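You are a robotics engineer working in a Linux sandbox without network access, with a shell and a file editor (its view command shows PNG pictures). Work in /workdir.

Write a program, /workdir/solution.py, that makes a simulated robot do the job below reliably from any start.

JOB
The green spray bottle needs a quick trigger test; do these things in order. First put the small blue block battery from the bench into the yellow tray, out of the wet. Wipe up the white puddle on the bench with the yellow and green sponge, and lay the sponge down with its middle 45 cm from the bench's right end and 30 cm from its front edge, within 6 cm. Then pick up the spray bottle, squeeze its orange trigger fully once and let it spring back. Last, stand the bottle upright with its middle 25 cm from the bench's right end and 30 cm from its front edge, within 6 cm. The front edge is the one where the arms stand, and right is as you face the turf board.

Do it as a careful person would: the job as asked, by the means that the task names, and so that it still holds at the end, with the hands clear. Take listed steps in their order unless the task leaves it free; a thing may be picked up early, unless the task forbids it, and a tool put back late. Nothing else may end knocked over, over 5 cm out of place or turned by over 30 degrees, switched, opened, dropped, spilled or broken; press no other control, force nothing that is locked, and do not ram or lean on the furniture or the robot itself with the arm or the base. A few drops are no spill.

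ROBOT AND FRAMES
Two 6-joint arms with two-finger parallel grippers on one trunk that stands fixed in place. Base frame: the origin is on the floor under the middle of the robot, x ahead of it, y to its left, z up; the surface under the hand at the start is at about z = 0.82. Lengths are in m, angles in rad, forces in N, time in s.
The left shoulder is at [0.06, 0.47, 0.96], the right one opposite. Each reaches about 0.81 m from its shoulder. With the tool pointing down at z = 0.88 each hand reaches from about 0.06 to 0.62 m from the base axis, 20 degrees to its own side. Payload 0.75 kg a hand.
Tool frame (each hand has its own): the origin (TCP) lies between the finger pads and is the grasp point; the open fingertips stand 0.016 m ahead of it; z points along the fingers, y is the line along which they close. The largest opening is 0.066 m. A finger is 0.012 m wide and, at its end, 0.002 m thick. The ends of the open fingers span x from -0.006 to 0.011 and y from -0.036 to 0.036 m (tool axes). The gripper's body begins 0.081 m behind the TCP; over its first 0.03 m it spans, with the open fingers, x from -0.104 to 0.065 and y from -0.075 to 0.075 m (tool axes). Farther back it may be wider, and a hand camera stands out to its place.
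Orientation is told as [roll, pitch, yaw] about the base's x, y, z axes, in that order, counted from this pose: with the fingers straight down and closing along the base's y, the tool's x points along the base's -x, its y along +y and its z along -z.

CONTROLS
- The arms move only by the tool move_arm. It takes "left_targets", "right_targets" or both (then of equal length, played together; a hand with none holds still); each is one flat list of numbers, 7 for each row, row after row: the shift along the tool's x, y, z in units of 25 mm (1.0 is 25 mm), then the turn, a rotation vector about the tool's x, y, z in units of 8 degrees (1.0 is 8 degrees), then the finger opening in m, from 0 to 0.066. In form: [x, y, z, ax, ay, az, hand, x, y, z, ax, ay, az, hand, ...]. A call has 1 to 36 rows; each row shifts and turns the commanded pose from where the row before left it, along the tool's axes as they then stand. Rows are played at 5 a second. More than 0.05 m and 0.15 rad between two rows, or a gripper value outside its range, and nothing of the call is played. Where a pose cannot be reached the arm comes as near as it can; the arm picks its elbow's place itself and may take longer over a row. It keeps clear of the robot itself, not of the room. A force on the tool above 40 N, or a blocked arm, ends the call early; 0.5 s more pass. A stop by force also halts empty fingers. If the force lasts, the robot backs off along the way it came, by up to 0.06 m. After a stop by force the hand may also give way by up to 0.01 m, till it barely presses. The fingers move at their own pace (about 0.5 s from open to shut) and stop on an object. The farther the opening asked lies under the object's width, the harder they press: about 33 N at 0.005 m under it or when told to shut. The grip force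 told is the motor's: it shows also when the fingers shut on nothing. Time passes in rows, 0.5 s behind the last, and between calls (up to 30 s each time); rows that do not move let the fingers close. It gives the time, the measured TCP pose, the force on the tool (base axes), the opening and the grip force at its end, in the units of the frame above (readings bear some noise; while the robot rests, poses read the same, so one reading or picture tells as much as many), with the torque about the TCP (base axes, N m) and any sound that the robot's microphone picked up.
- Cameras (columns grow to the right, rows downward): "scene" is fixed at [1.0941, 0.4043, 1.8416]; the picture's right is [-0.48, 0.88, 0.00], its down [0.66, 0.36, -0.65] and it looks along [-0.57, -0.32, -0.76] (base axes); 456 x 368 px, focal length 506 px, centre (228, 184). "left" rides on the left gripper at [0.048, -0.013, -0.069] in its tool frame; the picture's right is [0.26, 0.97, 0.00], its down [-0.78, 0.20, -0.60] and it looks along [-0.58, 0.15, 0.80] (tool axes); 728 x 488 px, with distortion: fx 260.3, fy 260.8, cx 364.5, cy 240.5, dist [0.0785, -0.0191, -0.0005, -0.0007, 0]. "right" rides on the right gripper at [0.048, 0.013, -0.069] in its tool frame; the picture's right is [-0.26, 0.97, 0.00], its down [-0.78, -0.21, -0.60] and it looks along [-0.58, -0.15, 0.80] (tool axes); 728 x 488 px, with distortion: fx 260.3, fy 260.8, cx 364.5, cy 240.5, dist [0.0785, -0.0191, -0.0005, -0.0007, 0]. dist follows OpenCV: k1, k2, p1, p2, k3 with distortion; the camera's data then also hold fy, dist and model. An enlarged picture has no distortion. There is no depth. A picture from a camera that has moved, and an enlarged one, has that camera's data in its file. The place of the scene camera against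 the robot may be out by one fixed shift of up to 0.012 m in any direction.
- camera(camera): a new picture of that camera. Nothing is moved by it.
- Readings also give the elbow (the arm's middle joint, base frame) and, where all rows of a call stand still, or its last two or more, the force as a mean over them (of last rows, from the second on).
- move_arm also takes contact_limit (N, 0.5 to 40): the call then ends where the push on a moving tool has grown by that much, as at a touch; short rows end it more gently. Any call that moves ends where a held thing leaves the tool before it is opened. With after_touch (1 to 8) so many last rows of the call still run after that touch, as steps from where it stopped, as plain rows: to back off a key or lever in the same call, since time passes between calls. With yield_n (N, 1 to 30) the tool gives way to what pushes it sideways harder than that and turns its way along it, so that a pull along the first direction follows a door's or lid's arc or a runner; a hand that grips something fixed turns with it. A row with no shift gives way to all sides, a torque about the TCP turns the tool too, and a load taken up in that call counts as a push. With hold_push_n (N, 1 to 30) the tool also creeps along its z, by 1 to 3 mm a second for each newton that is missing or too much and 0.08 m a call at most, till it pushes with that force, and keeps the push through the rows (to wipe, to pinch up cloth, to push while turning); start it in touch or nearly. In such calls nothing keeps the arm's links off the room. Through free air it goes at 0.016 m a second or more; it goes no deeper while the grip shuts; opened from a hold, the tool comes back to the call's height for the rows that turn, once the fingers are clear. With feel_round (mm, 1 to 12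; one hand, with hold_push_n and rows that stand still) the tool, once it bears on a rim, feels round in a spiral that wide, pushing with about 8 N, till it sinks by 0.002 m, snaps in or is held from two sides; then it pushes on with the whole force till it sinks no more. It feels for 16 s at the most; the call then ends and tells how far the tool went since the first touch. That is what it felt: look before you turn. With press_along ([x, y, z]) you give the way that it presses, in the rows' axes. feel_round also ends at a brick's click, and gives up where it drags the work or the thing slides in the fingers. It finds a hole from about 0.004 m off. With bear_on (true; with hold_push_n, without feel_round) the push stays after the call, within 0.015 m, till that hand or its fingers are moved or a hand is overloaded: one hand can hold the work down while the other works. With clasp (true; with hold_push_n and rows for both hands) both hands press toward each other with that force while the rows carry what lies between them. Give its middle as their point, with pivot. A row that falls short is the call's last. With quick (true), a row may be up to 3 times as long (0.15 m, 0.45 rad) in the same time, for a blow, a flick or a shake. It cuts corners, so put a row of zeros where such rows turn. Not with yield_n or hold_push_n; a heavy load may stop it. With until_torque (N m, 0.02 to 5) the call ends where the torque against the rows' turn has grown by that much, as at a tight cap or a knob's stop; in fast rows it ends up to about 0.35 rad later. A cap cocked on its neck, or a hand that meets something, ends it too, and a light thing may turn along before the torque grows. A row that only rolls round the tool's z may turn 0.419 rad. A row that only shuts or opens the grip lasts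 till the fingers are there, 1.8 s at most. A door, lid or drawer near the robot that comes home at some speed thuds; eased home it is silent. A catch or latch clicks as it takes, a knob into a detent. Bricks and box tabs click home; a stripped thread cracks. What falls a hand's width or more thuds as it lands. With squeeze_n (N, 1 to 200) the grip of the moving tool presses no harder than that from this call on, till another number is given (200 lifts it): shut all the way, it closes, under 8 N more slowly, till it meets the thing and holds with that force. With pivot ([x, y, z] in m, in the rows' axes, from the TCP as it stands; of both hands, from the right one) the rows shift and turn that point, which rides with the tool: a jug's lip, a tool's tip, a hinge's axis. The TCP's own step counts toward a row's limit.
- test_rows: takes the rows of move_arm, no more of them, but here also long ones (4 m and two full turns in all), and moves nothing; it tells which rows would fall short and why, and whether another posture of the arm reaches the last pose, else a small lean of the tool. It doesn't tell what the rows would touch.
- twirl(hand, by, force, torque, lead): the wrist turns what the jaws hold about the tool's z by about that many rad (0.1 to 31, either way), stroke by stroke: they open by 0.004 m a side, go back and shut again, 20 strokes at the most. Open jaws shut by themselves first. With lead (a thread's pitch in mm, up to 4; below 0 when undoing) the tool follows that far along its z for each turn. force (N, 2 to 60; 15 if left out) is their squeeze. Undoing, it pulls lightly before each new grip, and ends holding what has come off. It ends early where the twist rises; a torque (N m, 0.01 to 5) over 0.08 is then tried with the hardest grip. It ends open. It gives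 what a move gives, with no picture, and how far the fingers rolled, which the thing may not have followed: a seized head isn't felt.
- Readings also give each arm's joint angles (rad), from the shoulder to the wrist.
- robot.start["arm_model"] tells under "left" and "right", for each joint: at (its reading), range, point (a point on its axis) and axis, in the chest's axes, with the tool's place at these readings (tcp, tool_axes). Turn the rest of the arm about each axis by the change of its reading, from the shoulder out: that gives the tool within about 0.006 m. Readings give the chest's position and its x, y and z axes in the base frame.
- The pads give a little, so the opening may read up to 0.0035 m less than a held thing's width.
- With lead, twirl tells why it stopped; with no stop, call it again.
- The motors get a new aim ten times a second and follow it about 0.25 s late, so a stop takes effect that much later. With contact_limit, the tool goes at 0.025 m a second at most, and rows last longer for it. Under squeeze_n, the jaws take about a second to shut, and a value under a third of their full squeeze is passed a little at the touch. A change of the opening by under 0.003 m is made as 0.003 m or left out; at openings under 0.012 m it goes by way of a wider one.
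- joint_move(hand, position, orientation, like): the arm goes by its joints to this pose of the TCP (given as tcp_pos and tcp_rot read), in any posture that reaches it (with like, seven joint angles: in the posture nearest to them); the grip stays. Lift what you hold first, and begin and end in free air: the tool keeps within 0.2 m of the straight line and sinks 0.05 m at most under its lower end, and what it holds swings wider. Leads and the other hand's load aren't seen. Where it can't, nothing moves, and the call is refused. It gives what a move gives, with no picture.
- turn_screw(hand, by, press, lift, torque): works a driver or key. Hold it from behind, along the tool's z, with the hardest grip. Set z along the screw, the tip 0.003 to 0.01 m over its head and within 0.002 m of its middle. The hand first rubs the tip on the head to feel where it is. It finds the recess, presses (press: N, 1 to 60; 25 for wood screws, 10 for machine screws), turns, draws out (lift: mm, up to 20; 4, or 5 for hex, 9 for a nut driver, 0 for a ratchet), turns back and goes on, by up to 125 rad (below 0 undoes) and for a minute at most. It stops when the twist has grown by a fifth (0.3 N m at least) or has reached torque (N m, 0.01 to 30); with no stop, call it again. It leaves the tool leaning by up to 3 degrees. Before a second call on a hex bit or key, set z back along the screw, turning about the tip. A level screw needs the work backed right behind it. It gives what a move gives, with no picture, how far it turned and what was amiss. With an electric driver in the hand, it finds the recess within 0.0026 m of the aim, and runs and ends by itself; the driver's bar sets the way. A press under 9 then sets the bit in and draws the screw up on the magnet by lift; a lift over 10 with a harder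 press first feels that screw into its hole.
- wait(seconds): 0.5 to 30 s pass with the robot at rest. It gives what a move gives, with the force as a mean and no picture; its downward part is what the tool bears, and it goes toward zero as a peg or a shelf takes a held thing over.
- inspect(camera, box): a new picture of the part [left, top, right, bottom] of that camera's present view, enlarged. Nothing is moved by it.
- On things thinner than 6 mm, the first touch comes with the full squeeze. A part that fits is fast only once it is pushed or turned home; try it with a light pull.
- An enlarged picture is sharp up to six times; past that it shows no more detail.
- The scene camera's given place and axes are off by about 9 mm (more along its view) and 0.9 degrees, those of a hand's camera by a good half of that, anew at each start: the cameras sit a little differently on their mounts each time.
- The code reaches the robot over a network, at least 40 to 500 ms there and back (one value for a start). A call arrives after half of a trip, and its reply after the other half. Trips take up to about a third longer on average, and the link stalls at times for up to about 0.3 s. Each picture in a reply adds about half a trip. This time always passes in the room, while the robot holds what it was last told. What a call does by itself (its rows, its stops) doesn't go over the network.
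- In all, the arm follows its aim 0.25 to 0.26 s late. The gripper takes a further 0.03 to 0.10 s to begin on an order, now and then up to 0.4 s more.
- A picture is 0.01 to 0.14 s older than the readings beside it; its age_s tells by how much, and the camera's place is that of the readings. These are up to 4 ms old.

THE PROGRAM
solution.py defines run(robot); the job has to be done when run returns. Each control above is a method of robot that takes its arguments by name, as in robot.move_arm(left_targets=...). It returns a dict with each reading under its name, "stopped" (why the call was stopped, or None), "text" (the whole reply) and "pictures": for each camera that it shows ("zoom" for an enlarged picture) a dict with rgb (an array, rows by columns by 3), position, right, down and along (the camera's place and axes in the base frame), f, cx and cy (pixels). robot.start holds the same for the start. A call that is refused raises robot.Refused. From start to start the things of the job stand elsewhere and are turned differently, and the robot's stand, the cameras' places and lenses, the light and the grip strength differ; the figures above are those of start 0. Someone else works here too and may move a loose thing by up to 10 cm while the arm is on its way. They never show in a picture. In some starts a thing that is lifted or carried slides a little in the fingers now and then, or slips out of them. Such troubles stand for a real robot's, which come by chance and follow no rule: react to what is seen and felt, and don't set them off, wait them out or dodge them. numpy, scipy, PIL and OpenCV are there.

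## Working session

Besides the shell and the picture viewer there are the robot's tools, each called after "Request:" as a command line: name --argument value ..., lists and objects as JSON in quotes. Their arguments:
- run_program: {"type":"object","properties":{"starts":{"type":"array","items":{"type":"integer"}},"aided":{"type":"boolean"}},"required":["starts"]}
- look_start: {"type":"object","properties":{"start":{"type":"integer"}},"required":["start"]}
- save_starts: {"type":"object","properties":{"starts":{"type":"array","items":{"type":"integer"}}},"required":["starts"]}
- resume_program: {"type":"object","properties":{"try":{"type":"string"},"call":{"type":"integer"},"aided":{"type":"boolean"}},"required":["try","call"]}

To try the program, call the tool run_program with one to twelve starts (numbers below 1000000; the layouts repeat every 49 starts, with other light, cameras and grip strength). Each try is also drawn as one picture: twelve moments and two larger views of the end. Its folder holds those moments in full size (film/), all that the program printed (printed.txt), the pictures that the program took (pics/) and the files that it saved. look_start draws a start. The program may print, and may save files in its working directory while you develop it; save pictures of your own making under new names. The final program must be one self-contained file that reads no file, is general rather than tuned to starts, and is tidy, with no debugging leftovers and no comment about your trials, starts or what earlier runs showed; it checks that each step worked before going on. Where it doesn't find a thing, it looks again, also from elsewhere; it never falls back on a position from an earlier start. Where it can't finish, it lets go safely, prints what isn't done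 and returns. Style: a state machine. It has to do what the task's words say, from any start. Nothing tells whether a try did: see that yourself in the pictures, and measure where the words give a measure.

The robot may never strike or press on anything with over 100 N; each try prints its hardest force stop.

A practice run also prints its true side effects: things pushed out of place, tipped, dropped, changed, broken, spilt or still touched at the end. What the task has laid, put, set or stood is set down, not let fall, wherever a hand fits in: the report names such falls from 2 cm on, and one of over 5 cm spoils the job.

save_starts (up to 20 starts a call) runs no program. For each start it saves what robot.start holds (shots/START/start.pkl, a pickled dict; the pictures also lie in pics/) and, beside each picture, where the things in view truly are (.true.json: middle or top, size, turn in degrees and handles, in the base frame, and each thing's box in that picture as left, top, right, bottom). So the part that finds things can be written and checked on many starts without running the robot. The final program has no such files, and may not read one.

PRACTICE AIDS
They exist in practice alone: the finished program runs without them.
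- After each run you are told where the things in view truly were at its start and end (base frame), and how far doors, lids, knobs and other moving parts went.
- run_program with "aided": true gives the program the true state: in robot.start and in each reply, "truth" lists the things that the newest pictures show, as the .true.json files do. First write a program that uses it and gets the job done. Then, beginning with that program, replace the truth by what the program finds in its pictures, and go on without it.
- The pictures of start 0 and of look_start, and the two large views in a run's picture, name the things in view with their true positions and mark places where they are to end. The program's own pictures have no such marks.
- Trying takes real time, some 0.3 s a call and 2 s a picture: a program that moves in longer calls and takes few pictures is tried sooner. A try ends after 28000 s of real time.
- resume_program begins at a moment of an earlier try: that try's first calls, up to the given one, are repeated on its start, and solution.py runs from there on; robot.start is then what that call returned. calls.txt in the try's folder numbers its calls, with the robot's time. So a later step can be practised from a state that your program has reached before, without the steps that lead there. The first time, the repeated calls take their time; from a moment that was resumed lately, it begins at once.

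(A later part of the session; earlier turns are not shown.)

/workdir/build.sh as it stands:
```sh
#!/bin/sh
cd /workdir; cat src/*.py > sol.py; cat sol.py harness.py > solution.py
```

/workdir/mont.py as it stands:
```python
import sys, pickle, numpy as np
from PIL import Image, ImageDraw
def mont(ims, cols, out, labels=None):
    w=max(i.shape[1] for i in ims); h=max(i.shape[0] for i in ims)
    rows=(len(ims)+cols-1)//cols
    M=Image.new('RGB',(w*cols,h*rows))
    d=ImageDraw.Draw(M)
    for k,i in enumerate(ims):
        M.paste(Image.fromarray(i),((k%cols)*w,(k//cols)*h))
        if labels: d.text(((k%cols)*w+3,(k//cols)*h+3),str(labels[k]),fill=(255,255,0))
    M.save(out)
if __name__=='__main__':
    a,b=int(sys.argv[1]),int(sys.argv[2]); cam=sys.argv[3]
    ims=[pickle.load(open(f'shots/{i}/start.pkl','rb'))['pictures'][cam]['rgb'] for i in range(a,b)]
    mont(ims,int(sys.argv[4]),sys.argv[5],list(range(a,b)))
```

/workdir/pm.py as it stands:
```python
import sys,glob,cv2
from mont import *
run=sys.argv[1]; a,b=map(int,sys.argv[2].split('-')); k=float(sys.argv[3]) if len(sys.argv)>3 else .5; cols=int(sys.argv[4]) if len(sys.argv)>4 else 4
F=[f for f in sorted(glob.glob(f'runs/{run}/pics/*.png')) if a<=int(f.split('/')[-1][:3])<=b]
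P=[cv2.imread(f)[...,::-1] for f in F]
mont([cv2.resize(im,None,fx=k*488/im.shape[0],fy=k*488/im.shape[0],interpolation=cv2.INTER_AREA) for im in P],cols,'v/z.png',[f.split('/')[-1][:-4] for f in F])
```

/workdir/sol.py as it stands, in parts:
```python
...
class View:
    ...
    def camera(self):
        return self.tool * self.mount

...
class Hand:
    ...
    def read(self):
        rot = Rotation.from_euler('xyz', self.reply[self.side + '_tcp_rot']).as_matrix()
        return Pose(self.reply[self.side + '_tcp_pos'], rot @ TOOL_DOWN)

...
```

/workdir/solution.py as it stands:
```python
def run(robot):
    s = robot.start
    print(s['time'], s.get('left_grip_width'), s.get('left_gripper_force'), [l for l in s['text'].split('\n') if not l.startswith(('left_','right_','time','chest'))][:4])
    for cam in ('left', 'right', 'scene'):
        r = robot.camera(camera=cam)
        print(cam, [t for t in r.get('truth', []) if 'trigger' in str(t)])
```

```bash
cd /workdir && cp old/solution_046.py solution.py && ls runs/047_start311/pics runs/047_start311/film && python3 pm.py 047_start311 0-999 0.9 2; grep -n "clicks" src/*.py; grep -n "PINCH" src/*.py | head -20
```

```text
runs/047_start311/film:
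00_0s.png
01_25s.png
02_52s.png
03_81s.png
04_110s.png
05_140s.png
06_176s.png
07_222s.png
08_276s.png
09_363s.png
10_449s.png
11_518s.png

runs/047_start311/pics:
354_left.json
354_left.png
355_right.json
355_right.png
356_scene.json
356_scene.png
src/40_arm.py:95:        self.clicks = 0
src/40_arm.py:149:        self.clicks += 'heard: click' in reply['text']
src/60_job.py:513:        clicks = pincher.clicks
src/60_job.py:516:        if pincher.clicks == clicks and not 0.04 < pincher.width < 0.0475:
src/57_grasps.py:99:PINCH = Pose([0.016, 0.0, 0.1605], tool_axes(-np.pi / 2, np.pi / 2)).backed(0.004)
src/57_grasps.py:100:PINCH_ENTRY = PINCH.raised(-0.005)
src/57_grasps.py:245:        if min(reach.room((bottle * PINCH).backed(back)) for back in (0.0, 0.14)) > 0.025:
src/60_job.py:502:        pincher.swing((bottle * PINCH).backed(0.14))
src/60_job.py:504:            pincher.creep((bottle * PINCH_ENTRY).backed(back), 0.01)
src/60_job.py:507:            if share < 0.5 or pincher.linkage.slack(seen * PINCH) < -0.005:
src/60_job.py:510:        pincher.settle((bottle * PINCH_ENTRY).backed(0.028))
src/60_job.py:511:        pincher.creep(bottle * PINCH_ENTRY, 0.006)
src/60_job.py:512:        pincher.settle(bottle * PINCH, 0.003)
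```

View /workdir/v/z.png

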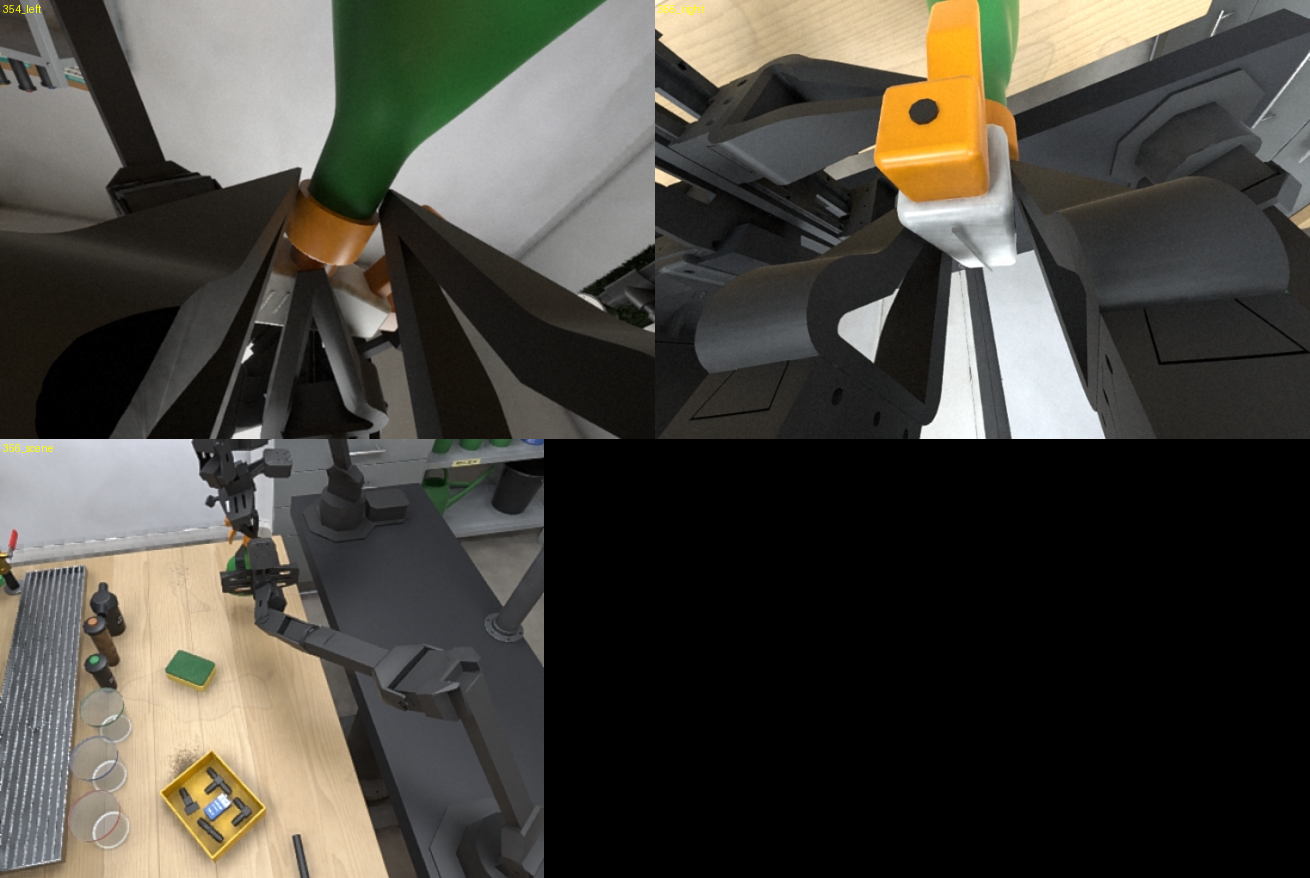

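```bash
cd /workdir && cat src/40_arm.py src/20_shapes.py
```

```text
# ---------------------------------------------------------------- arms

class Linkage:
    """The reach of one arm: where its elbow and wrist lie for a pose of the tool."""

    def __init__(self, model, chest):
        points = chest(model['point'])
        self.shoulder = points[1]
        self.upper = np.linalg.norm(points[3] - points[1])
        self.fore = np.linalg.norm(points[5] - points[3])
        self.hand = np.linalg.norm(chest(model['tcp']) - points[5])
        self.range = np.array(model['range'])
        self.most_stretch = 0.965
        self.joints = list(zip(points, np.array(model['axis']) @ chest.R.T, model['at']))

    def jacobian(self, angles, point):
        """How a point of the tool shifts and turns with each of the six joints that move."""
        frame, columns = WORLD, []
        for (pivot, axis, zero), angle in zip(self.joints, angles):
            pivot, axis = frame(pivot), frame.R @ axis
            columns.append(np.concatenate([cross(axis, point - pivot), axis]))
            rotation = turn(axis * (angle - zero))
            frame = Pose(pivot - rotation @ pivot, rotation) * frame
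        return np.delete(columns, 2, axis=0).T

    def bearing(self, point):
        return float(np.arctan2(point[1] - self.shoulder[1], point[0] - self.shoulder[0]))

    def stretch(self, pose):
        """How straight the arm is, from 0 to 1."""
        return float(np.linalg.norm(pose.backed(self.hand).p - self.shoulder) / (self.upper + self.fore))

    def solve(self, pose):
        """Elbow, wrist, and the wrist's twist, bend and roll."""
        y, z = pose.R[:, 1], pose.R[:, 2]
        wrist = pose.p - self.hand * z
        span = wrist - self.shoulder
        length = np.linalg.norm(span)
        out = heading(self.bearing(wrist))
        cosine = (self.upper ** 2 + length ** 2 - self.fore ** 2) / (2 * self.upper * length)
        rise = np.arctan2(span[2], span @ out) + np.arccos(np.clip(cosine, -1, 1))
        elbow = self.shoulder + self.upper * (np.cos(rise) * out + np.sin(rise) * UP)
        forearm = (wrist - elbow) / np.linalg.norm(wrist - elbow)
        side = np.array([-out[1], out[0], 0.0])
        below = cross(side, forearm)
        sign = 1.0 if z @ below >= 0 else -1.0
        bend = sign * np.arccos(np.clip(z @ forearm, -1, 1))
        twist = np.arctan2(sign * (z @ side), sign * (z @ below))
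        hinge = np.cos(twist) * side - np.sin(twist) * below
        roll = np.arctan2(cross(hinge, y) @ z, hinge @ y)
        return elbow, wrist, twist, bend, roll

    def slack(self, pose):
        """How far the pose lies within reach, roughly in metres; below zero it is out of reach."""
        _, wrist, _, bend, roll = self.solve(pose)
        return min((self.most_stretch - self.stretch(pose)) * (self.upper + self.fore),
                   np.linalg.norm((wrist - self.shoulder)[:2]) - 0.12,
                   0.2 * (self.range[5, 1] - 0.04 - bend), 0.2 * (abs(bend) - 0.2),
                   0.2 * (self.range[6, 1] - 0.06 - abs(roll)))

    def smooth(self, poses):
        """Whether the wrist stays bent down and rolls without a jump along these poses."""
        bends, rolls = np.array([self.solve(pose)[3:] for pose in poses]).T
        return bends.min() > 0 and np.abs(np.diff(rolls)).max() < 1.5

    def between(self, start, end):
        """The way from one pose to another as a function of 0..1; the wrist turns the way its range allows."""
        swing = wrap(end.azimuth - start.azimuth)
        rolled = self.solve(end)[4] - self.solve(start)[4]
        if abs(rolled + swing - wrap(self.bearing(end.p) - self.bearing(start.p))) > np.pi:
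            swing -= np.sign(swing) * 2 * np.pi
        rest = turn_vector((turn_z(swing) @ start.R).T @ end.R)
        angle = abs(swing) + np.linalg.norm(rest)
        return (lambda share: Pose(start.p + share * (end.p - start.p),
                                   turn_z(share * swing) @ start.R @ turn(share * rest))), angle


class Hand:
    """One hand: what it was told, what it reads, and by how much it truly lies off its readings."""

    def __init__(self, robot, side):
        self.robot, self.side, self.twin = robot, side, None
        chest = Pose(robot.start['chest position'], np.array(robot.start['chest axes']).T)
        self.linkage = Linkage(robot.start['arm_model'][side], chest)
        self.reply = robot.start
        self.aim = self.read
        self.opening = OPEN
        view = View(robot.start['pictures'][side])
        self.mount, self.mount_found, self.wood = self.read.inverse() * view.camera, False, view.wood
        self.error = np.zeros(6)
        self.aim_known = True
        self.mishaps = []
        self.clicks = 0
        # By how much each joint's aim has to lead it against friction, going down and going up in angle.
        self.lead = np.array([[-0.0025, -0.018, -0.011, -0.004, -0.006, -0.003],
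                              [0.003, 0.015, 0.004, 0.003, 0.002, 0.003]])

    @property
    def read(self):
        rot = Rotation.from_euler('xyz', self.reply[self.side + '_tcp_rot']).as_matrix()
        return Pose(self.reply[self.side + '_tcp_pos'], rot @ TOOL_DOWN)

    @property
    def width(self):
        return float(self.reply[self.side + '_grip_width'])

    @property
    def holding(self):
        return self.width > 0.01 and self.reply[self.side + '_gripper_force'] > 1.5

    @property
    def pose(self):
        """The best guess at the tool's true pose."""
        return nudged(self.read, self.error)

    def as_read(self, pose):
        return nudged(pose, -self.error)

    def blocks(self):
        """This gripper and its forearm as obstacles for the other arm."""
        elbow, wrist = self.linkage.solve(self.read)[:2]
        return [block(self.pose, (-0.1, -0.075, -self.linkage.hand), (0.065, 0.075, -0.075))] + [
            block(WORLD, point - 0.04, point + 0.04) for point in np.linspace(wrist, elbow, 4)]

    def play(self, aims):
        """Plays one row for each aim, and goes on after a stop that was a false alarm."""
        alarms = 0
        while aims:
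            batch, rows = aims[:36], []
            for last, aim in zip([self.aim] + batch, batch):
                step = last.inverse() * aim
                rows += [*(step.p / 0.025), *(turn_vector(step.R) / np.radians(8)), self.opening]
            reply = self.robot.move_arm(**{self.side + '_targets': [float(x) for x in rows]})
            stopped, played = self._arrived(reply, batch[-1]), len(batch)
            if stopped:
                alarms += 1
                if alarms > 8 or not self._false_alarm(stopped):
                    raise Setback(f'the {self.side} arm {stopped}')
                nearest = np.argmin([np.linalg.norm(aim.p - self.aim.p) for aim in batch])
                played = min(nearest + 2, len(batch))
            aims = (self.steps(self.aim, aims[played - 1], 0.02) if stopped else []) + aims[played:]

    def _arrived(self, reply, aim):
        """Takes over a reply; gives why the arm was stopped, if it was."""
        self.reply = self.twin.reply = reply
        self.aim = aim
        self.clicks += 'heard: click' in reply['text']
        for hand in (self, self.twin):
            if reply['stopped'] or f'{hand.side} hand out of reach' in reply['text']:
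                hand.aim, hand.aim_known = hand.read, False
        return reply['stopped']

    def _false_alarm(self, stopped):
        """Near its full stretch the arm's own friction reads as a large force, and foam may seem to slip."""
        if 'left the tool' in stopped:
            return self.holding
        return 'force' in stopped and self.linkage.stretch(self.read) > 0.935

    def steps(self, start, end, pace):
        way, angle = self.linkage.between(start, end)
        count = max(1, int(np.ceil(max(np.linalg.norm(end.p - start.p) / pace, angle / min(0.13, 8 * pace)))))
        return [way((k + 1) / count) for k in range(count)]

    def move(self, *poses, pace=0.03):
        """Goes through the poses; pace is the length of a row."""
        aims = [self.aim]
        for pose in poses:
            aims += self.steps(aims[-1], self.as_read(pose), pace)
        self.play(aims[1:])

    def swing(self, pose):
        """Goes to a pose by the joints, which lets the wrist pass through its straight position."""
        wanted = self.as_read(pose)
        like = list(self.reply[self.side + '_joint angles'][:4]) + list(self.linkage.solve(wanted)[2:])
        reply = self.robot.joint_move(
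            hand=self.side, position=wanted.p.tolist(), like=[float(angle) for angle in like],
            orientation=Rotation.from_matrix(wanted.R @ TOOL_DOWN).as_euler('xyz').tolist())
        self.aim_known = True
        if self._arrived(reply, wanted):
            raise Setback(f"the {self.side} arm {reply['stopped']}")

    def creep(self, pose, pace=0.005, floor=-np.inf):
        """Goes a short way exactly, each joint aiming ahead by its friction; above the floor that is learnt anew."""
        wanted, read = self.as_read(pose), self.read
        jacobian = self.linkage.jacobian(self.reply[self.side + '_joint angles'], read.p)
        inverse = np.linalg.pinv(jacobian, 0.004)
        travel, lag = inverse @ gap(wanted, read), inverse @ gap(self.aim, read)
        way = (travel > 0).astype(int)
        lead = self.lead.copy()
        lead[:, 1] -= 0.15 * max(0.0, np.linalg.norm((read.p - self.linkage.shoulder)[:2]) - 0.3) ** 2
        ahead = jacobian @ np.where(np.abs(travel) > 0.001, lead[way, range(6)], np.clip(lag, *lead))
        aims = [read] + self.steps(read, wanted, pace)
        aims.insert(-1, aims[-2].toward(aims[-1], 0.7))
        aims = [nudged(aim, ahead) for aim in aims]
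        self.play(self.steps(self.aim, aims[0], 0.04) + aims[1:])
        if self.pose.p[2] > floor:
            moved, lag = inverse @ gap(self.read, read), inverse @ gap(self.aim, self.read)
            for k in np.flatnonzero(np.abs(travel) > 0.002):
                stuck = moved[k] / travel[k] < 0.3
                miss = np.clip(lag[k] + stuck * 0.004 * np.sign(travel[k]) - lead[way[k], k], -0.016, 0.016)
                self.lead[:, k] += miss * np.where(np.arange(2) == way[k], 0.55, 0.0 if stuck else 0.25)

    def settle(self, pose, tolerance=0.0013, pace=0.005, floor=-np.inf):
        for _ in range(3):
            self.creep(pose, pace, floor)
            if np.abs(self.pose.p - pose.p).max() < tolerance:
                break

    def touch_down(self, pose, deepest=0.035):
        """Lowers the hand onto what lies under it, expected at pose, till it no longer follows its aim."""
        self.settle(pose.raised(0.015), 0.003, 0.008, pose.p[2] + 0.009)
        self.creep(pose.raised(0.006), 0.004, np.inf)
        for height in np.arange(-0.001, -deepest, -0.007):
            before = self.pose.p[2]
            self.creep(pose.raised(height), 0.004, np.inf)
            if before - self.pose.p[2] < 0.004 and self.pose.p[2] - pose.p[2] - height > 0.004:
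                self.play([self.aim.raised(0.005)])
                return
        raise Setback('nothing was felt under the hand')

    def rub(self, start, end, press):
        """Slides what is held along the bench, with the aim so far under it that the arm presses lightly."""
        count = int(np.linalg.norm(end.p - start.p) / 0.035) + 1
        for share in np.arange(1, count + 1) / count:
            self.creep(start.toward(end, share).raised(-press), 0.008, end.p[2] + 0.005)
            note('stroke', 1000*(self.pose.p - start.toward(end, share).p))

    def grip(self, opening):
        self.opening = float(np.clip(opening, 0.0, OPEN))
        self.play([self.aim] * 3)

    def look(self):
        """A new view from this hand's camera, with the fingers masked out."""
        view = View(self.robot.camera(camera=self.side)['pictures'][self.side], self.wood)
        if not self.mount_found:
            self._find_mount(view)
        view.tool, view.mount = self.pose, self.mount
        view.hide(fingers(self.width), self.mount.inverse(), 3)
        return view

    def _find_mount(self, view):
        """Sees from the fingers' outlines where the camera truly sits on the hand."""
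        given, seen = self.mount, view.seen
        view.hide(fingers(self.width, [FINGER_ROOT]), given.inverse(), 30)
        fit = fit_edges(view, fingers(self.width, [BLADE]), lambda values: nudged(given, values).inverse(),
                        [0.005] * 6, (35, 25, 16, 10, 6, 4, 4))
        view.seen = seen
        if fit.share > 0.7 and len(fit.edges[0]) > 100:
            self.mount, self.mount_found = nudged(given, fit.values), True


# ---------------------------------------------------------------- shapes
# A shape is a list of convex parts (colour, corners). Its origin is on the bench under its middle.

CELL = box((-0.0223, 0.0223), (-0.013, 0.013), (-0.0085, 0.0085))
BATTERY = [('print', CELL + 0.0085 * UP)]
TRAY = [('yellow', box((-0.075, 0.075), (-0.06, 0.06), (0.0, 0.04)))]
SPONGE = [('yellow', rounded(0.0945, 0.064, 0.0085, (0.002, 0.025))),
          ('green', rounded(0.0945, 0.064, 0.0085, (0.026, 0.0315)))]
# The bottle's x runs from its neck toward the nozzle.
BOTTLE = [('green', np.vstack([oval(0.0816, 0.051, (0.003, 0.079), 2.6), oval(0.072, 0.0475, (0.091,), 2.4),
                               oval(0.0256, 0.0256, (0.138,))])),
          ('green', oval(0.027, 0.027, (0.135, 0.162))),
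          ('orange', oval(0.033, 0.033, (0.162, 0.181))),
          ('orange', oval(0.0217, 0.0217, (0.181, 0.1945))),
          ('orange', slab([(0.0395, 0.202), (0.0317, 0.200), (0.0424, 0.1735), (0.0472, 0.1735)], 0.0128)),
          ('orange', slab([(0.0472, 0.1735), (0.0424, 0.1735), (0.0396, 0.1555), (0.0438, 0.1555)], 0.0128)),
          ('white', slab([(0.044, 0.225), (-0.0233, 0.2215), (-0.030, 0.217), (-0.035, 0.205), (-0.018, 0.192),
                          (0.012, 0.1945), (0.044, 0.204)], 0.023)),
          ('white', slab([(-0.035, 0.205), (-0.040, 0.186), (-0.034, 0.1805), (-0.018, 0.192)], 0.023)),
          ('orange', box((0.045, 0.058), (-0.0075, 0.0075), (0.207, 0.222)))]

# Fallen over, it rests on its shoulder and its head, which then points along x.
FALL = np.radians(95.7)
FALLEN = {f'bottle on its {side} side': Pose([-0.055, 0.0, 0.0333], turn([0.0, FALL, 0.0]) @ turn_z(angle))
          for side, angle in (('right', -np.pi / 2), ('left', np.pi / 2))}
FALLEN_NECK = np.array([0.096, 0.0, 0.0185])
POSTURES = {'bottle', *FALLEN}

# The colour to look for, the height and the size of that colour's patch, the turn after which the thing looks
# the same, the point by which it is held, and the score below which it may have been mistaken for another thing.
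Kind = namedtuple('Kind', 'shape colour height size period handle doubtful')
FLAT_BATTERY = Kind(BATTERY, 'blue', 0.012, 0.03, np.pi, (0.0, 0.0, 0.0085), 0)
# The battery's entry is replaced for as long as it lies askew.
KINDS = {'battery': FLAT_BATTERY,
         'tray': Kind(TRAY, 'yellow', 0.02, 0.125, np.pi, None, 0),
         'sponge': Kind(SPONGE, 'green', 0.03, 0.072, np.pi, (0.0, 0.0, 0.016), 0),
         'bottle': Kind(BOTTLE, 'green', 0.07, 0.08, 2 * np.pi, (0.0, 0.0, 0.2), 3),
         **{name: Kind([(colour, pose(corners)) for colour, corners in BOTTLE], 'green', 0.04, 0.085, 2 * np.pi,
                       FALLEN_NECK, 7) for name, pose in FALLEN.items()}}


def askew_battery(middle):
    """The Kind and the pose on the bench of a battery whose middle is at a pose, however that is turned."""
    upmost = max(*middle.R.T, *-middle.R.T, key=lambda axis: axis[2])
    level = upmost[2] > 0.965
    if level:
        middle = Pose(middle.p, turn(cross(upmost, UP)) @ middle.R)
    across = min(middle.R.T[1:], key=lambda axis: abs(axis[2]))
    pose = Pose.on_bench(*middle.p[:2], np.arctan2(-across[0], across[1]))
    corners = (pose.inverse() * middle)(CELL)
    lowest = corners[:, 2].min()
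    # A close fit comes out a little high; what is that near to the bench lies on it.
    corners -= (lowest if lowest < 0.011 else 0.004) * UP
    return FLAT_BATTERY._replace(shape=[('label', corners)], period=np.pi if level else 2 * np.pi,
                                 handle=corners.mean(axis=0)), pose


# A finger, in the tool's frame, with its pad at y = 0.
BLADE = np.vstack([box((-0.0025, 0.0074), (0.0001, 0.0019), (0.0176,)), box((-0.0211, 0.0217), (0.0052,), (-0.035,)),
                   box((-0.02, 0.0181), (0.0249,), (-0.035,))])
FINGER_ROOT = np.vstack([BLADE[4:], box((-0.028, 0.028), (0.006, 0.027), (-0.046, -0.058)),
                         box((-0.02, 0.02), (0.008, 0.027), (-0.078,))])


def fingers(opening, parts=(BLADE, FINGER_ROOT)):
    """The two fingers as a shape in the tool's frame."""
    return [('dark', (part + [0, opening / 2, 0]) * [1, side, 1]) for side in (1, -1) for part in parts]


FINGERTIP = np.array([0.0074, 0.0, 0.0176])
GRIPPER_BODY = np.vstack([lattice((-0.033, 0.033), (-0.075, 0.075), (-0.1, -0.078), 0.023),
                          lattice((-0.11, -0.05), (-0.025, 0.025), (-0.14, -0.085), 0.028),
                          lattice((0.045, 0.068), (-0.03, 0.03), (-0.095, -0.068), 0.028)])


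def finger_points(opening):
    """Points along the edges of both fingers."""
    blade = [BLADE[tip] + share * (BLADE[root] - BLADE[tip])
             for tip, root in ((0, 4), (2, 5), (1, 6), (3, 7)) for share in (0.0, 0.25, 0.5, 0.75)]
    return np.vstack([corners for _, corners in fingers(opening, (np.array(blade), FINGER_ROOT))])
```

```bash
cd /workdir && grep -h "click" runs/*/log.txt | sed -E 's/.* w ([0-9.]+) ([0-9.]+) .*/\1/' | sort | awk '{printf "%s ", $1}' | cut -c1-2000; echo; grep -l "click" runs/*/log.txt | wc -l; grep -L "click" runs/0[2-4]*/log.txt | tr '\n' ' '; cat > solution.py <<'EOF'
def run(robot):
    def show(tag, r):
        t = [t for t in robot.camera(camera='left').get('truth', []) if 'bottle' in t['name']]
        print(tag, r['left_grip_width'], r['left_gripper_force'], r['left_tcp_pos'], r['left_ft_force'], 'click' in r['text'], [(x['centre'], x.get('now')) for x in t])
    show('start', robot.start)
    robot.camera(camera='right')
    for w in (0.058, 0.052, 0.048, 0.044, 0.040, 0.0):
        show(w, robot.move_arm(left_targets=[0, 0, 0, 0, 0, 0, w] * 3))
    robot.camera(camera='right')
EOF
```

```text
0.042 0.042 0.044 0.044 0.044 0.044 0.044 0.044 0.044 0.044 0.044 0.044 0.045 0.045 0.045 0.045 0.045 0.045 0.045 0.045 0.045 0.045 0.045 0.045 0.045 0.045 0.045 0.045 0.045 0.045 0.045 0.045 0.045 0.045 0.045 0.045 0.045 0.045 0.046 0.046 0.046 0.046 0.046 0.046 0.046 0.046 0.046 0.046 0.046 0.046 0.046 0.046 0.046 0.046 0.046 0.046 0.046 0.046 0.046 0.046 0.046 0.046 0.046 0.046 0.046 0.046 0.046 0.046 0.046 0.047 0.047 0.047 0.047 0.047 0.047 0.047 0.047 0.047 0.047 0.047 0.047 0.048 0.048 0.048 0.048 0.048 0.048 0.048 0.048 0.048 0.049 0.049 0.049 0.049 0.05 0.0512 

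96
runs/021_start118/log.txt runs/022_start132/log.txt runs/023_start135/log.txt runs/024_start145/log.txt runs/027_start1/log.txt runs/027_start2/log.txt runs/027_start3/log.txt runs/028_start11/log.txt runs/028_start2/log.txt runs/028_start3/log.txt runs/028_start5/log.txt runs/028_start6/log.txt runs/028_start7/log.txt runs/028_start8/log.txt runs/029_start11/log.txt runs/029_start12/log.txt runs/029_start13/log.txt runs/029_start14/log.txt runs/029_start15/log.txt runs/029_start5/log.txt runs/029_start6/log.txt runs/029_start8/log.txt runs/030_start11/log.txt runs/030_start16/log.txt runs/030_start17/log.txt runs/030_start18/log.txt runs/030_start5/log.txt runs/030_start8/log.txt runs/032_start1/log.txt runs/032_start17/log.txt runs/032_start2/log.txt runs/032_start3/log.txt runs/032_start4/log.txt runs/032_start6/log.txt runs/032_start7/log.txt runs/032_start9/log.txt runs/033_start213/log.txt runs/034_start1/log.txt runs/034_start17/log.txt runs/034_start2/log.txt runs/034_start3/log.txt runs/034_start6/log.txt runs/034_start7/log.txt runs/035_start213/log.txt runs/036_start213/log.txt runs/037_start213/log.txt runs/038_start213/log.txt runs/043_start287/log.txt 
```

Request:
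resume_program --try "046_start311" --call 307 --aided true

```text
start 311: the program ran to its end; ended at 527 s after 15 calls; force stops 0; side effects: spray is still touched; picture: runs/048_start311/film.png
truly, at the start (base frame, m): block battery middle [0.516, -0.091, 0.828], turned -19.0 degrees; samples tray middle [0.514, 0.284, 0.84], turned -57.0 degrees; sponge middle [0.408, 0.098, 0.836]; bench top top [0.615, 0.32, 0.82], turned -90.0 degrees; small spray bottle trigger middle [0.405, -0.281, 1.0], turned to -0.0 degrees (shut 0.0, open 20.0); small spray bottle middle [0.436, -0.284, 0.932], turned -6.0 degrees; barbed tee middle [0.51, 0.248, 0.831], turned -57.0 degrees; barbed elbow middle [0.474, 0.304, 0.831], turned -58.0 degrees; filter head middle [0.7, -0.18, 0.917], turned -90.0 degrees; sprinkler cap with the brown nozzle middle [0.705, -0.085, 0.946], turned -90.0 degrees; barbed end stop middle [0.56, 0.267, 0.831], turned -67.0 degrees; filter bowl middle [0.7, -0.18, 0.861], turned -90.0 degrees; pipe offcut middle [0.38, 0.4, 0.828], turned -90.0 degrees; barbed joiner middle [0.525, 0.326, 0.831], turned -49.0 degrees; sprinkler riser with the brown nozzle middle [0.705, -0.085, 0.9], slid to -0.0 (shut 0.0, open 0.08); tall pop-up sprinkler middle [0.705, -0.085, 0.88], turned -90.0 degrees
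truly, at the end (base frame, m): block battery middle [0.508, 0.289, 0.831], turned 121.0 degrees; samples tray middle [0.516, 0.284, 0.84], turned -58.0 degrees; sponge middle [0.531, -0.015, 0.836]; bench top top [0.615, 0.32, 0.82], turned -90.0 degrees; small spray bottle trigger middle [0.393, -0.155, 1.059], turned to -0.0 degrees (shut 0.0, open 20.0); small spray bottle middle [0.365, -0.158, 0.99], turned 180.0 degrees; filter head middle [0.7, -0.18, 0.917], turned -90.0 degrees; sprinkler cap with the brown nozzle middle [0.705, -0.085, 0.946], turned -90.0 degrees; sprinkler riser with the brown nozzle middle [0.705, -0.085, 0.9], slid to -0.0 (shut 0.0, open 0.08); filter bowl middle [0.7, -0.18, 0.861], turned -90.0 degrees; tall pop-up sprinkler middle [0.705, -0.085, 0.88], turned -90.0 degrees; sprinkler cap with the green nozzle middle [0.71, -0.015, 0.911], turned -90.0 degrees; sprinkler riser with the green nozzle middle [0.71, -0.015, 0.882], slid to -0.0 (shut 0.0, open 0.045); short pop-up sprinkler middle [0.71, -0.015, 0.862], turned -90.0 degrees
truly, parts that move: small spray bottle trigger turns from 0 (shut) to 20 (open) degrees: -0 at the start, -0 to 14.3 on the way, -0 at the end; sprinkler riser with the brown nozzle slides from 0 (shut) to 80 (open) mm: -0 at the start, -0 to -0 on the way, -0 at the end; sprinkler riser with the green nozzle slides from 0 (shut) to 45 (open) mm: -0 at the start, -0 to -0 on the way, -0 at the end
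start 0.066 0.4 [0.403, -0.1371, 1.0477] [-7.8, 24.4, -10.0] False [([0.399, -0.168, 1.062], -0.0), ([0.377, -0.173, 0.991], None)]
0.058 0.06 6.1 [0.4039, -0.1365, 1.0488] [-6.4, 24.3, -10.5] False [([0.398, -0.168, 1.062], -0.0), ([0.377, -0.173, 0.991], None)]
0.052 0.0544 6.9 [0.402, -0.1381, 1.0496] [-7.6, 22.4, -9.7] False [([0.397, -0.169, 1.062], 5.1), ([0.378, -0.175, 0.992], None)]
0.048 0.0514 8.7 [0.4011, -0.1385, 1.0497] [-4.6, 19.7, -10.5] False [([0.396, -0.17, 1.062], 9.0), ([0.378, -0.176, 0.992], None)]
0.044 0.0472 10.1 [0.4001, -0.1393, 1.0502] [2.6, 11.8, -7.6] True [([0.394, -0.171, 1.063], 14.3), ([0.38, -0.178, 0.993], None)]
0.04 0.0401 0.2 [0.3839, -0.148, 1.0539] [-4.3, 6.6, -8.3] False [([0.393, -0.155, 1.059], -0.0), ([0.365, -0.158, 0.99], None)]
0.0 0.0292 30.1 [0.3835, -0.1482, 1.0542] [-1.8, 5.1, -3.7] False [([0.393, -0.155, 1.059], -0.0), ([0.365, -0.158, 0.99], None)]
```

```bash
cd /workdir && cp old/solution_046.py solution.py && ls runs/048_start311/pics | grep png | tr '\n' ' ' && python3 - <<'EOF'
import cv2,glob
from mont import *
F=['runs/046_start311/pics/%s.png'%n for n in ('333_right','337_left','340_left','342_left','344_left')]+sorted(glob.glob('runs/048_start311/pics/*.png'))[:4]
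mont([cv2.resize(cv2.imread(f)[...,::-1],None,fx=.7,fy=.7,interpolation=cv2.INTER_AREA) for f in F],3,'v/z.png',[f[5:8]+' '+f.split('/')[-1][:-4] for f in F])
EOF
sed -n 92,104p src/57_grasps.py; sed -n 228,256p src/57_grasps.py
```

```text
353_left.png 354_right.png 356_left.png 358_left.png 360_left.png 362_left.png 364_left.png 366_left.png 367_right.png         back = (grip(finger_points(NECK_OPENING))[:, 2].min() - TIP_CLEARANCE) / axes[2, 2]
        if back < 0.0125:
            yield 0.3 * abs(lean) + 2 * max(0, abs(lean) - 30) + abs(roll), grip.backed(back)


# The other hand comes in from the side: one finger before the trigger's tip, one behind the neck.
# It enters a little low, since the collar is nearly as wide as the open jaws allow.
PINCH = Pose([0.016, 0.0, 0.1605], tool_axes(-np.pi / 2, np.pi / 2)).backed(0.004)
PINCH_ENTRY = PINCH.raised(-0.005)
SQUEEZE_LIFT = 0.06


def squared(grip):

def plan_sponge(bench, hand, then):
    """The entry for picking the sponge up that also serves the steps which then(grip) plans, or None."""
    sponge, options = bench.things['sponge'], []
    for azimuth, lean, side in product((0, np.pi), np.radians(np.arange(15, 45, 5)), (1, -1)):
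        entry = sponge_entry(azimuth, lean, side)
        poses = [sponge * pose for pose in entry]
        options.append((60 * abs(lean - np.radians(28)) + strain(hand, poses[0]), poses, entry))
    return Planner(hand, bench.blocks(['sponge']), OPEN).best(options, 0.006, then=lambda entry: then(entry[-1]))


def plan_squeeze(bench, holder, pincher, grip):
    """The pose in which the lifted bottle is held out to the other hand, its nozzle toward the turf, or None."""
    options = []
    reach = Planner(pincher, bench.blocks(['bottle']), OPEN)
    for (cost, x, y), yaw in product(spots_near((0.37, -0.12), 0.06, 0.03), np.radians([20, 10, 30, 0])):
        bottle = Pose.on_bench(x, y, yaw).raised(SQUEEZE_LIFT)
        if min(reach.room((bottle * PINCH).backed(back)) for back in (0.0, 0.14)) > 0.025:
            cost = 0.2 * cost + 30 * abs(yaw - np.radians(20)) + 1000 * max(0.0, bench.front + 0.09 - x)
            options.append((cost, [bottle * grip, bottle.raised(0.025 - SQUEEZE_LIFT) * grip], bottle))
    return Planner(holder, bench.blocks(['bottle']), 0.024, load_of('bottle', grip)).best(options)


def plan_bottle(bench, hand, then, skews=(0,)):
    """The grip for picking the bottle up that also serves the steps which then(grip) plans, or None."""
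    options = []
    for cost, grip in bottle_grips(skews):
        tool = bench.things['bottle'] * grip
        options.append((cost + strain(hand, tool), [tool, tool.raised(0.03), tool.backed(0.07)], grip))
```

View /workdir/v/z.png

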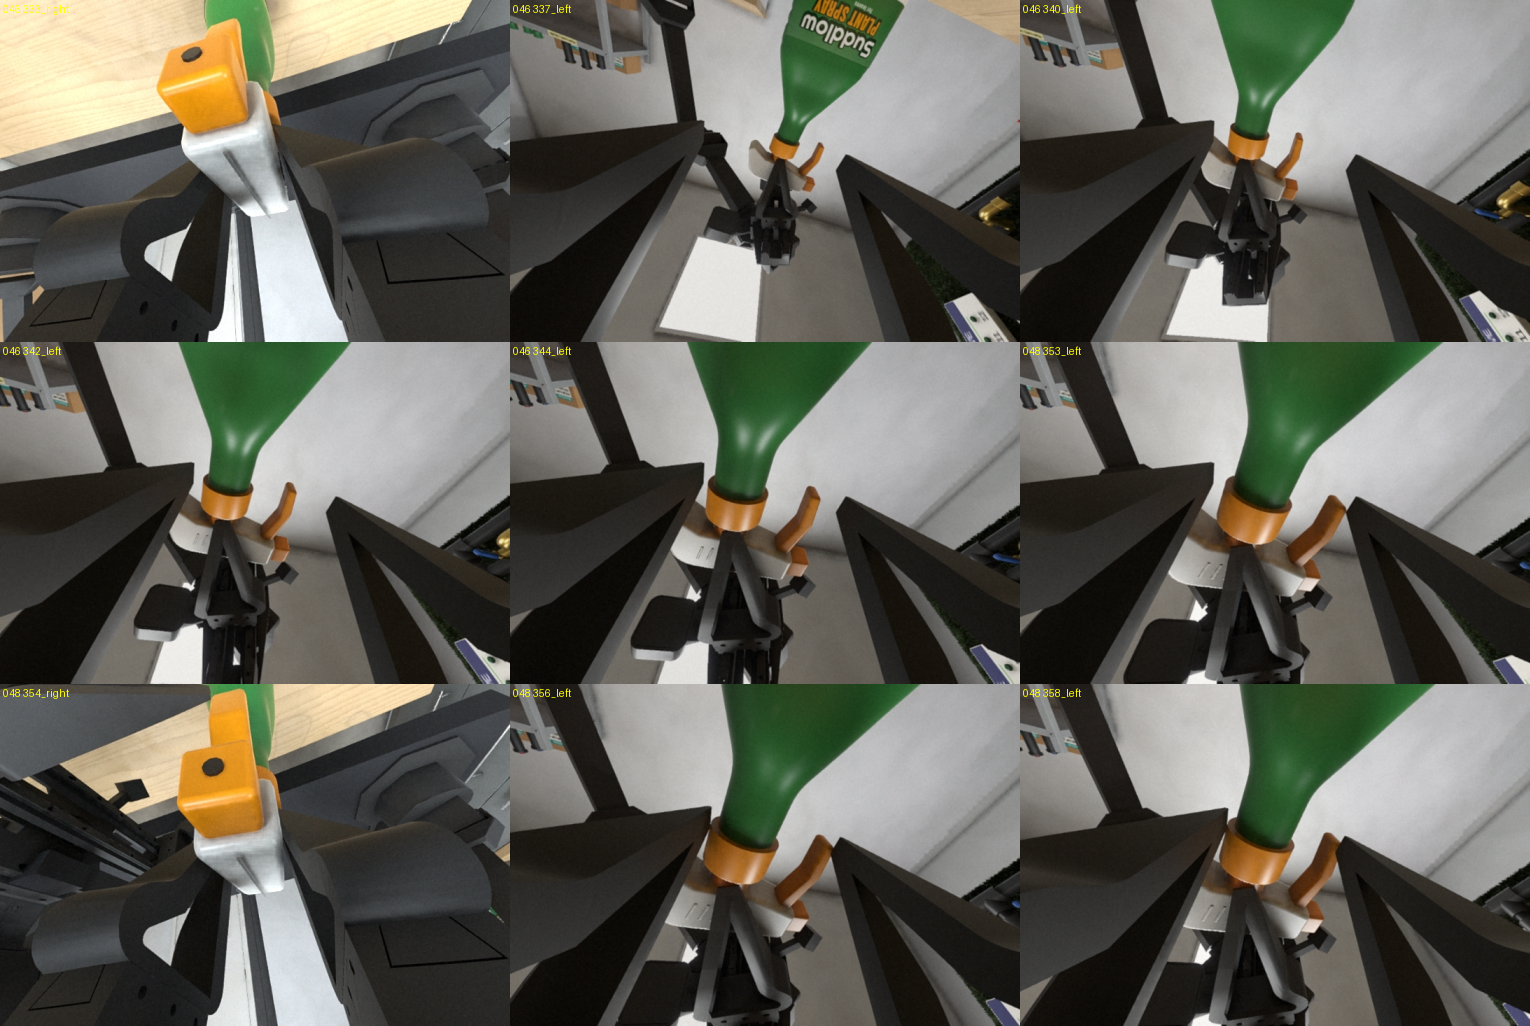

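```bash
cd /workdir && ./build.sh && echo ok
```

```text
ok
```

Request:
run_program --starts '[311]'

```text
start 311: the program ran to its end; ended at 376 s after 209 calls; force stops 0; side effects: none; picture: runs/049_start311/film.png
truly, at the start (base frame, m): block battery middle [0.516, -0.091, 0.828], turned -19.0 degrees; samples tray middle [0.514, 0.284, 0.84], turned -57.0 degrees; sponge middle [0.408, 0.098, 0.836]; bench top top [0.615, 0.32, 0.82], turned -90.0 degrees; small spray bottle trigger middle [0.405, -0.281, 1.0], turned to -0.0 degrees (shut 0.0, open 20.0); small spray bottle middle [0.436, -0.284, 0.932], turned -6.0 degrees; barbed tee middle [0.51, 0.248, 0.831], turned -57.0 degrees; barbed elbow middle [0.474, 0.304, 0.831], turned -58.0 degrees; filter head middle [0.7, -0.18, 0.917], turned -90.0 degrees; sprinkler cap with the brown nozzle middle [0.705, -0.085, 0.946], turned -90.0 degrees; barbed end stop middle [0.56, 0.267, 0.831], turned -67.0 degrees; filter bowl middle [0.7, -0.18, 0.861], turned -90.0 degrees; pipe offcut middle [0.38, 0.4, 0.828], turned -90.0 degrees; barbed joiner middle [0.525, 0.326, 0.831], turned -49.0 degrees; sprinkler riser with the brown nozzle middle [0.705, -0.085, 0.9], slid to -0.0 (shut 0.0, open 0.08); tall pop-up sprinkler middle [0.705, -0.085, 0.88], turned -90.0 degrees
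truly, at the end (base frame, m): block battery middle [0.511, 0.286, 0.831], turned 62.0 degrees; samples tray middle [0.517, 0.282, 0.84], turned -58.0 degrees; sponge middle [0.525, -0.006, 0.836]; bench top top [0.615, 0.32, 0.82], turned -90.0 degrees; small spray bottle trigger middle [0.503, -0.219, 1.0], turned to -0.0 degrees (shut 0.0, open 20.0); small spray bottle middle [0.529, -0.204, 0.932], turned 30.0 degrees; pipe offcut middle [0.38, 0.4, 0.828], turned -90.0 degrees; barbed elbow middle [0.477, 0.302, 0.831], turned -58.0 degrees; barbed joiner middle [0.528, 0.325, 0.831], turned -50.0 degrees; barbed tee middle [0.512, 0.246, 0.831], turned -58.0 degrees; barbed end stop middle [0.562, 0.265, 0.831], turned -68.0 degrees
truly, parts that move: small spray bottle trigger turns from 0 (shut) to 20 (open) degrees: -0 at the start, -0 to 20 on the way, -0 at the end; sprinkler riser with the brown nozzle slides from 0 (shut) to 80 (open) mm: -0 at the start, -0 to -0 on the way, -0 at the end; sprinkler riser with the green nozzle slides from 0 (shut) to 45 (open) mm: -0 at the start, -0 to -0 on the way, -0 at the end
pick_battery: the battery is not in sight
```

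```bash
cd /workdir && cp old/solution_046.py solution.py && grep -n -A22 "pinch look" runs/049_start311/log.txt | cut -c1-170 | head -32; cat t49.py; grep -n "^def \|^class " src/30_vision.py; sed -n '/^def bottle_grips/,/^def neck/p' src/57_grasps.py
```

```text
240:pinch look 0.749 [48.7  5.1 14.4] [-1.  -2.2  3.1]
241-  #169 310.2 l 10  [0.3956, -0.0586, 1.0387] F [-12.2, 13.6, 1.6] w 0.066 0.1 
242-  #170 camera {'camera': 'left'}
243:pinch look 0.764 [-4.5 -2.5  1.5] [-0.1  0.6  1.8]
244-  #171 312.4 l 6  [0.3919, -0.0934, 1.048] F [-12.3, 15.5, 1.4] w 0.066 0.1 
245-  #172 camera {'camera': 'left'}
246:pinch look 0.676 [-3.   1.5 -0.4] [0.107 0.391 0.288]
247-  #173 314.3 l 4  [0.3932, -0.1117, 1.0522] F [-13.5, 16.1, 0.3] w 0.066 0.0 
248-  #174 camera {'camera': 'left'}
249:pinch look 0.683 [-1.3  0.8 -0.2] [-0.003 -0.03  -0.763]
250-  #175 315.9 l 3  [0.3938, -0.1109, 1.0521] F [-13.8, 14.6, 2.2] w 0.066 0.1 
251-  #176 317.9 l 7  [0.3931, -0.1396, 1.0519] F [-12.9, 18.6, -0.2] w 0.066 0.1 
252-  #177 319.4 l 4  [0.3945, -0.1411, 1.0553] F [-3.1, 5.2, -8.3] w 0.066 0.3 
253-  #178 320.8 l 3  [0.3888, -0.1441, 1.055] F [-0.4, -0.4, 0.2] w 0.046 29.7 ['heard: click']
254-  #179 322.3 l 3  [0.3958, -0.141, 1.0576] F [1.4, -0.9, -5.5] w 0.066 0.0 
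255-  #180 324.3 l 7  [0.3918, -0.0909, 1.0566] F [13.7, -17.8, -3.5] w 0.066 0.1 
256-  #181 325.6 l 3  [0.3868, -0.0053, 1.0324] F [12.4, -12.0, -4.6] w 0.066 0.1 
257-  #182 329.4 l 0 {'hand': 'left', 'position': [0.2671845027946101, 0.39876722298752176, 1.1196049123505158], 'like': [0.73, 0.421, 0.0, 1.805, -0.06928579320785493, 1
258-  #183 camera {'camera': 'right'}
259-in hand bottle 0.799 [-0.38  -0.125  0.342] [ 0.4 -3.3 -0.1]
260-  #184 331.6 r 6  [0.3482, -0.1453, 1.0388] F [21.8, 19.4, 2.5] w 0.024 29.8 
261-  #185 339.5 r 36  [0.5035, -0.1866, 1.0249] F [11.3, 6.0, -1.0] w 0.024 30.6 
262-  #186 341.8 r 8  [0.5366, -0.2002, 1.0335] F [-20.3, -11.7, -14.1] w 0.024 29.9 
263-  #187 camera {'camera': 'right'}
264-in hand bottle 0.826 [-0.02  -0.101  0.064] [-0.004  0.039 -0.033]
265-  #188 343.4 r 3  [0.5372, -0.1956, 1.0301] F [23.7, 12.5, 1.5] w 0.024 30.0 
266-  #189 344.8 r 4  [0.5367, -0.1966, 1.0287] F [22.5, 14.1, -0.4] w 0.024 29.9 
267-  #190 346.3 r 4  [0.5378, -0.1969, 1.032] F [8.7, 5.5, -7.0] w 0.024 30.1 
268-  #191 347.6 r 3  [0.5374, -0.1974, 1.0248] F [22.9, 14.9, 2.8] w 0.024 29.9 
269-  #192 348.8 r 3  [0.5368, -0.1977, 1.025] F [20.2, 11.2, 4.7] w 0.024 29.6 
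270-  #193 350.5 r 5  [0.5383, -0.1962, 1.0247] F [12.2, 5.8, 16.8] w 0.024 30.0 
271-  #194 351.3 r 1  [0.5374, -0.196, 1.0247] F [-7.0, -4.9, 1.5] w 0.024 29.9 
# replays a harness run with its own solution.py up to a call, leaving the Job for experiments
import sys, re, numpy as np
from rec import load
class Stop(BaseException): pass
class Tape:
    Refused=RuntimeError
    def __init__(s,L,upto): s.L=L; s.start=L[0][2]; s.n=0; s.upto=upto
    def __getattr__(s,name):
        def call(**kw):
            s.n+=1
            if s.n>s.upto: raise Stop
            assert s.L[s.n][0]==name,(s.n,name,s.L[s.n][0])
            return s.L[s.n][2]
        return call
def job_at(run,upto,src=None):
    G={}; text=open(src or f'runs/{run}/solution.py').read()
    exec(text,G); G['note']=lambda *a: None
    job=G['Job'](Tape(load(run),upto))
    try: job.run()
    except Stop: pass
    return job,G
8:def ramp(value, zero, one):
12:class View:
127:def fill(image, pixels, value):
131:def sample(image, pixels, nearest=False):
137:def patches(mask, least):
144:def outline_points(view, shape, relative):
170:def match_edges(view, shape, relative, reach):
192:def misses(view, relative, points, normals, targets):
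196:def improve(matches, values, spread, widths):
222:def fit_edges(view, shape, place, spread, reaches=(20, 14, 10, 6, 4, 4)):
237:def overlap(view, shape, relative):
255:def slide(view, shape, poses, anchor, radius):
288:def search_bench(view, shape, spot, radius, yaws):
303:def sight(view, name, guesses, tilt):
321:def sightings(view, name, tilt):
336:def strength(group):
340:def agreeing(found, period):
349:def credible(found):
357:def adjust(views, groups, tilt):
391:def fit_free(view, shape, guess, middle, radius):
406:def blue_middle(views, spot):
419:def face_votes(view):
426:def face_score(view, votes, middles, turns):
442:def fit_tumbled(views, spot):
463:def colour_at(views, colour, points, things):
479:def level_grid(x, y, step, z=BENCH_Z):
484:def wood_begins(wood, weight, places):
def bottle_grips(skews):
    """(cost, grip) of the ways to hold the bottle by the sides of its head, clear of the trigger."""
    for azimuth, skew, lean in product((0, 180), skews, range(-30, 50, 10)):
        grip = Pose([0.0, 0.0, 0.199], tool_axes(np.radians(azimuth + skew), np.radians(lean))).backed(0.008)
        yield 0.1 * azimuth + 3 * abs(skew) + 0.3 * abs(lean - 30 * np.cos(np.radians(azimuth))), grip


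NECK_OPENING = 0.046
TIP_CLEARANCE = 0.003


def neck_grips():
```

```bash
cd /workdir && cat > t57.py <<'EOF'
# force growth on the way into the pinch, in recorded runs
import glob,re,numpy as np
rows=[]
for f in sorted(glob.glob('runs/*/log.txt')):
    L=open(f).read().split('\n')
    for i,l in enumerate(L):
        if 'heard: click' in l:
            j=max(k for k in range(i) if 'pinch look' in L[k]) if any('pinch look' in x for x in L[:i]) else None
            if j is None: continue
            mv=[x for x in L[j-3:i+1] if ' F ' in x]
            F=np.array([eval(re.search(r' F (\[.*?\])',x).group(1)) for x in mv])
            P=np.array([eval(re.search(r'(\[[^\]]*\]) F ',x).group(1)) for x in mv])
            w=float(re.search(r' w ([0-9.]+)',l).group(1))
            rows.append((f[5:-8],len(mv)-2,F[-2],np.linalg.norm(F[-2]-F[0]),1000*np.linalg.norm(P[-2]-P[0]),w))
for r in sorted(rows,key=lambda r:-r[2][1])[:14]: print(r[0],r[1],r[2],round(r[3],1),round(r[4],1),r[5])
print(len(rows),np.percentile([r[2][1] for r in rows],[0,10,50,90,100]),np.percentile([r[4] for r in rows],[0,10,50,90,100]))
EOF
python3 t57.py
```

```text
023_start137 2 [-16.3  23.4   2.1] 4.0 28.0 0.047
019_start6 3 [-13.   20.5   1.9] 4.0 26.5 0.044
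022_start126 4 [-12.1  20.    1.2] 1.2 30.4 0.045
020_start5 4 [-12.   19.3   1.6] 1.4 29.1 0.045
024_start153 3 [-12.5  19.3   0.9] 2.0 28.0 0.045
022_start121 2 [-8.5 18.7 -0.4] 2.5 28.5 0.047
021_start115 4 [-12.4  18.6   0.4] 1.4 28.3 0.046
020_start7 3 [-8.1 18.4 -0.1] 2.7 29.7 0.046
020_start10 2 [-11.4  18.2   0.5] 2.2 28.6 0.046
024_start135 4 [-11.2  18.1  -0.1] 3.4 28.0 0.046
023_start142 3 [-8.9 17.9  0.7] 2.3 27.8 0.045
023_start143 4 [-12.1  17.9   1.4] 1.9 24.5 0.046
020_start34 4 [-9.6 17.8  1.6] 2.0 27.8 0.042
021_start116 4 [-10.6  17.8   0.1] 2.1 29.3 0.045
96 [-18.8   -3.25  15.    18.    23.4 ] [24.51672898 27.05678079 28.8324464  30.52073061 32.87643533]
```

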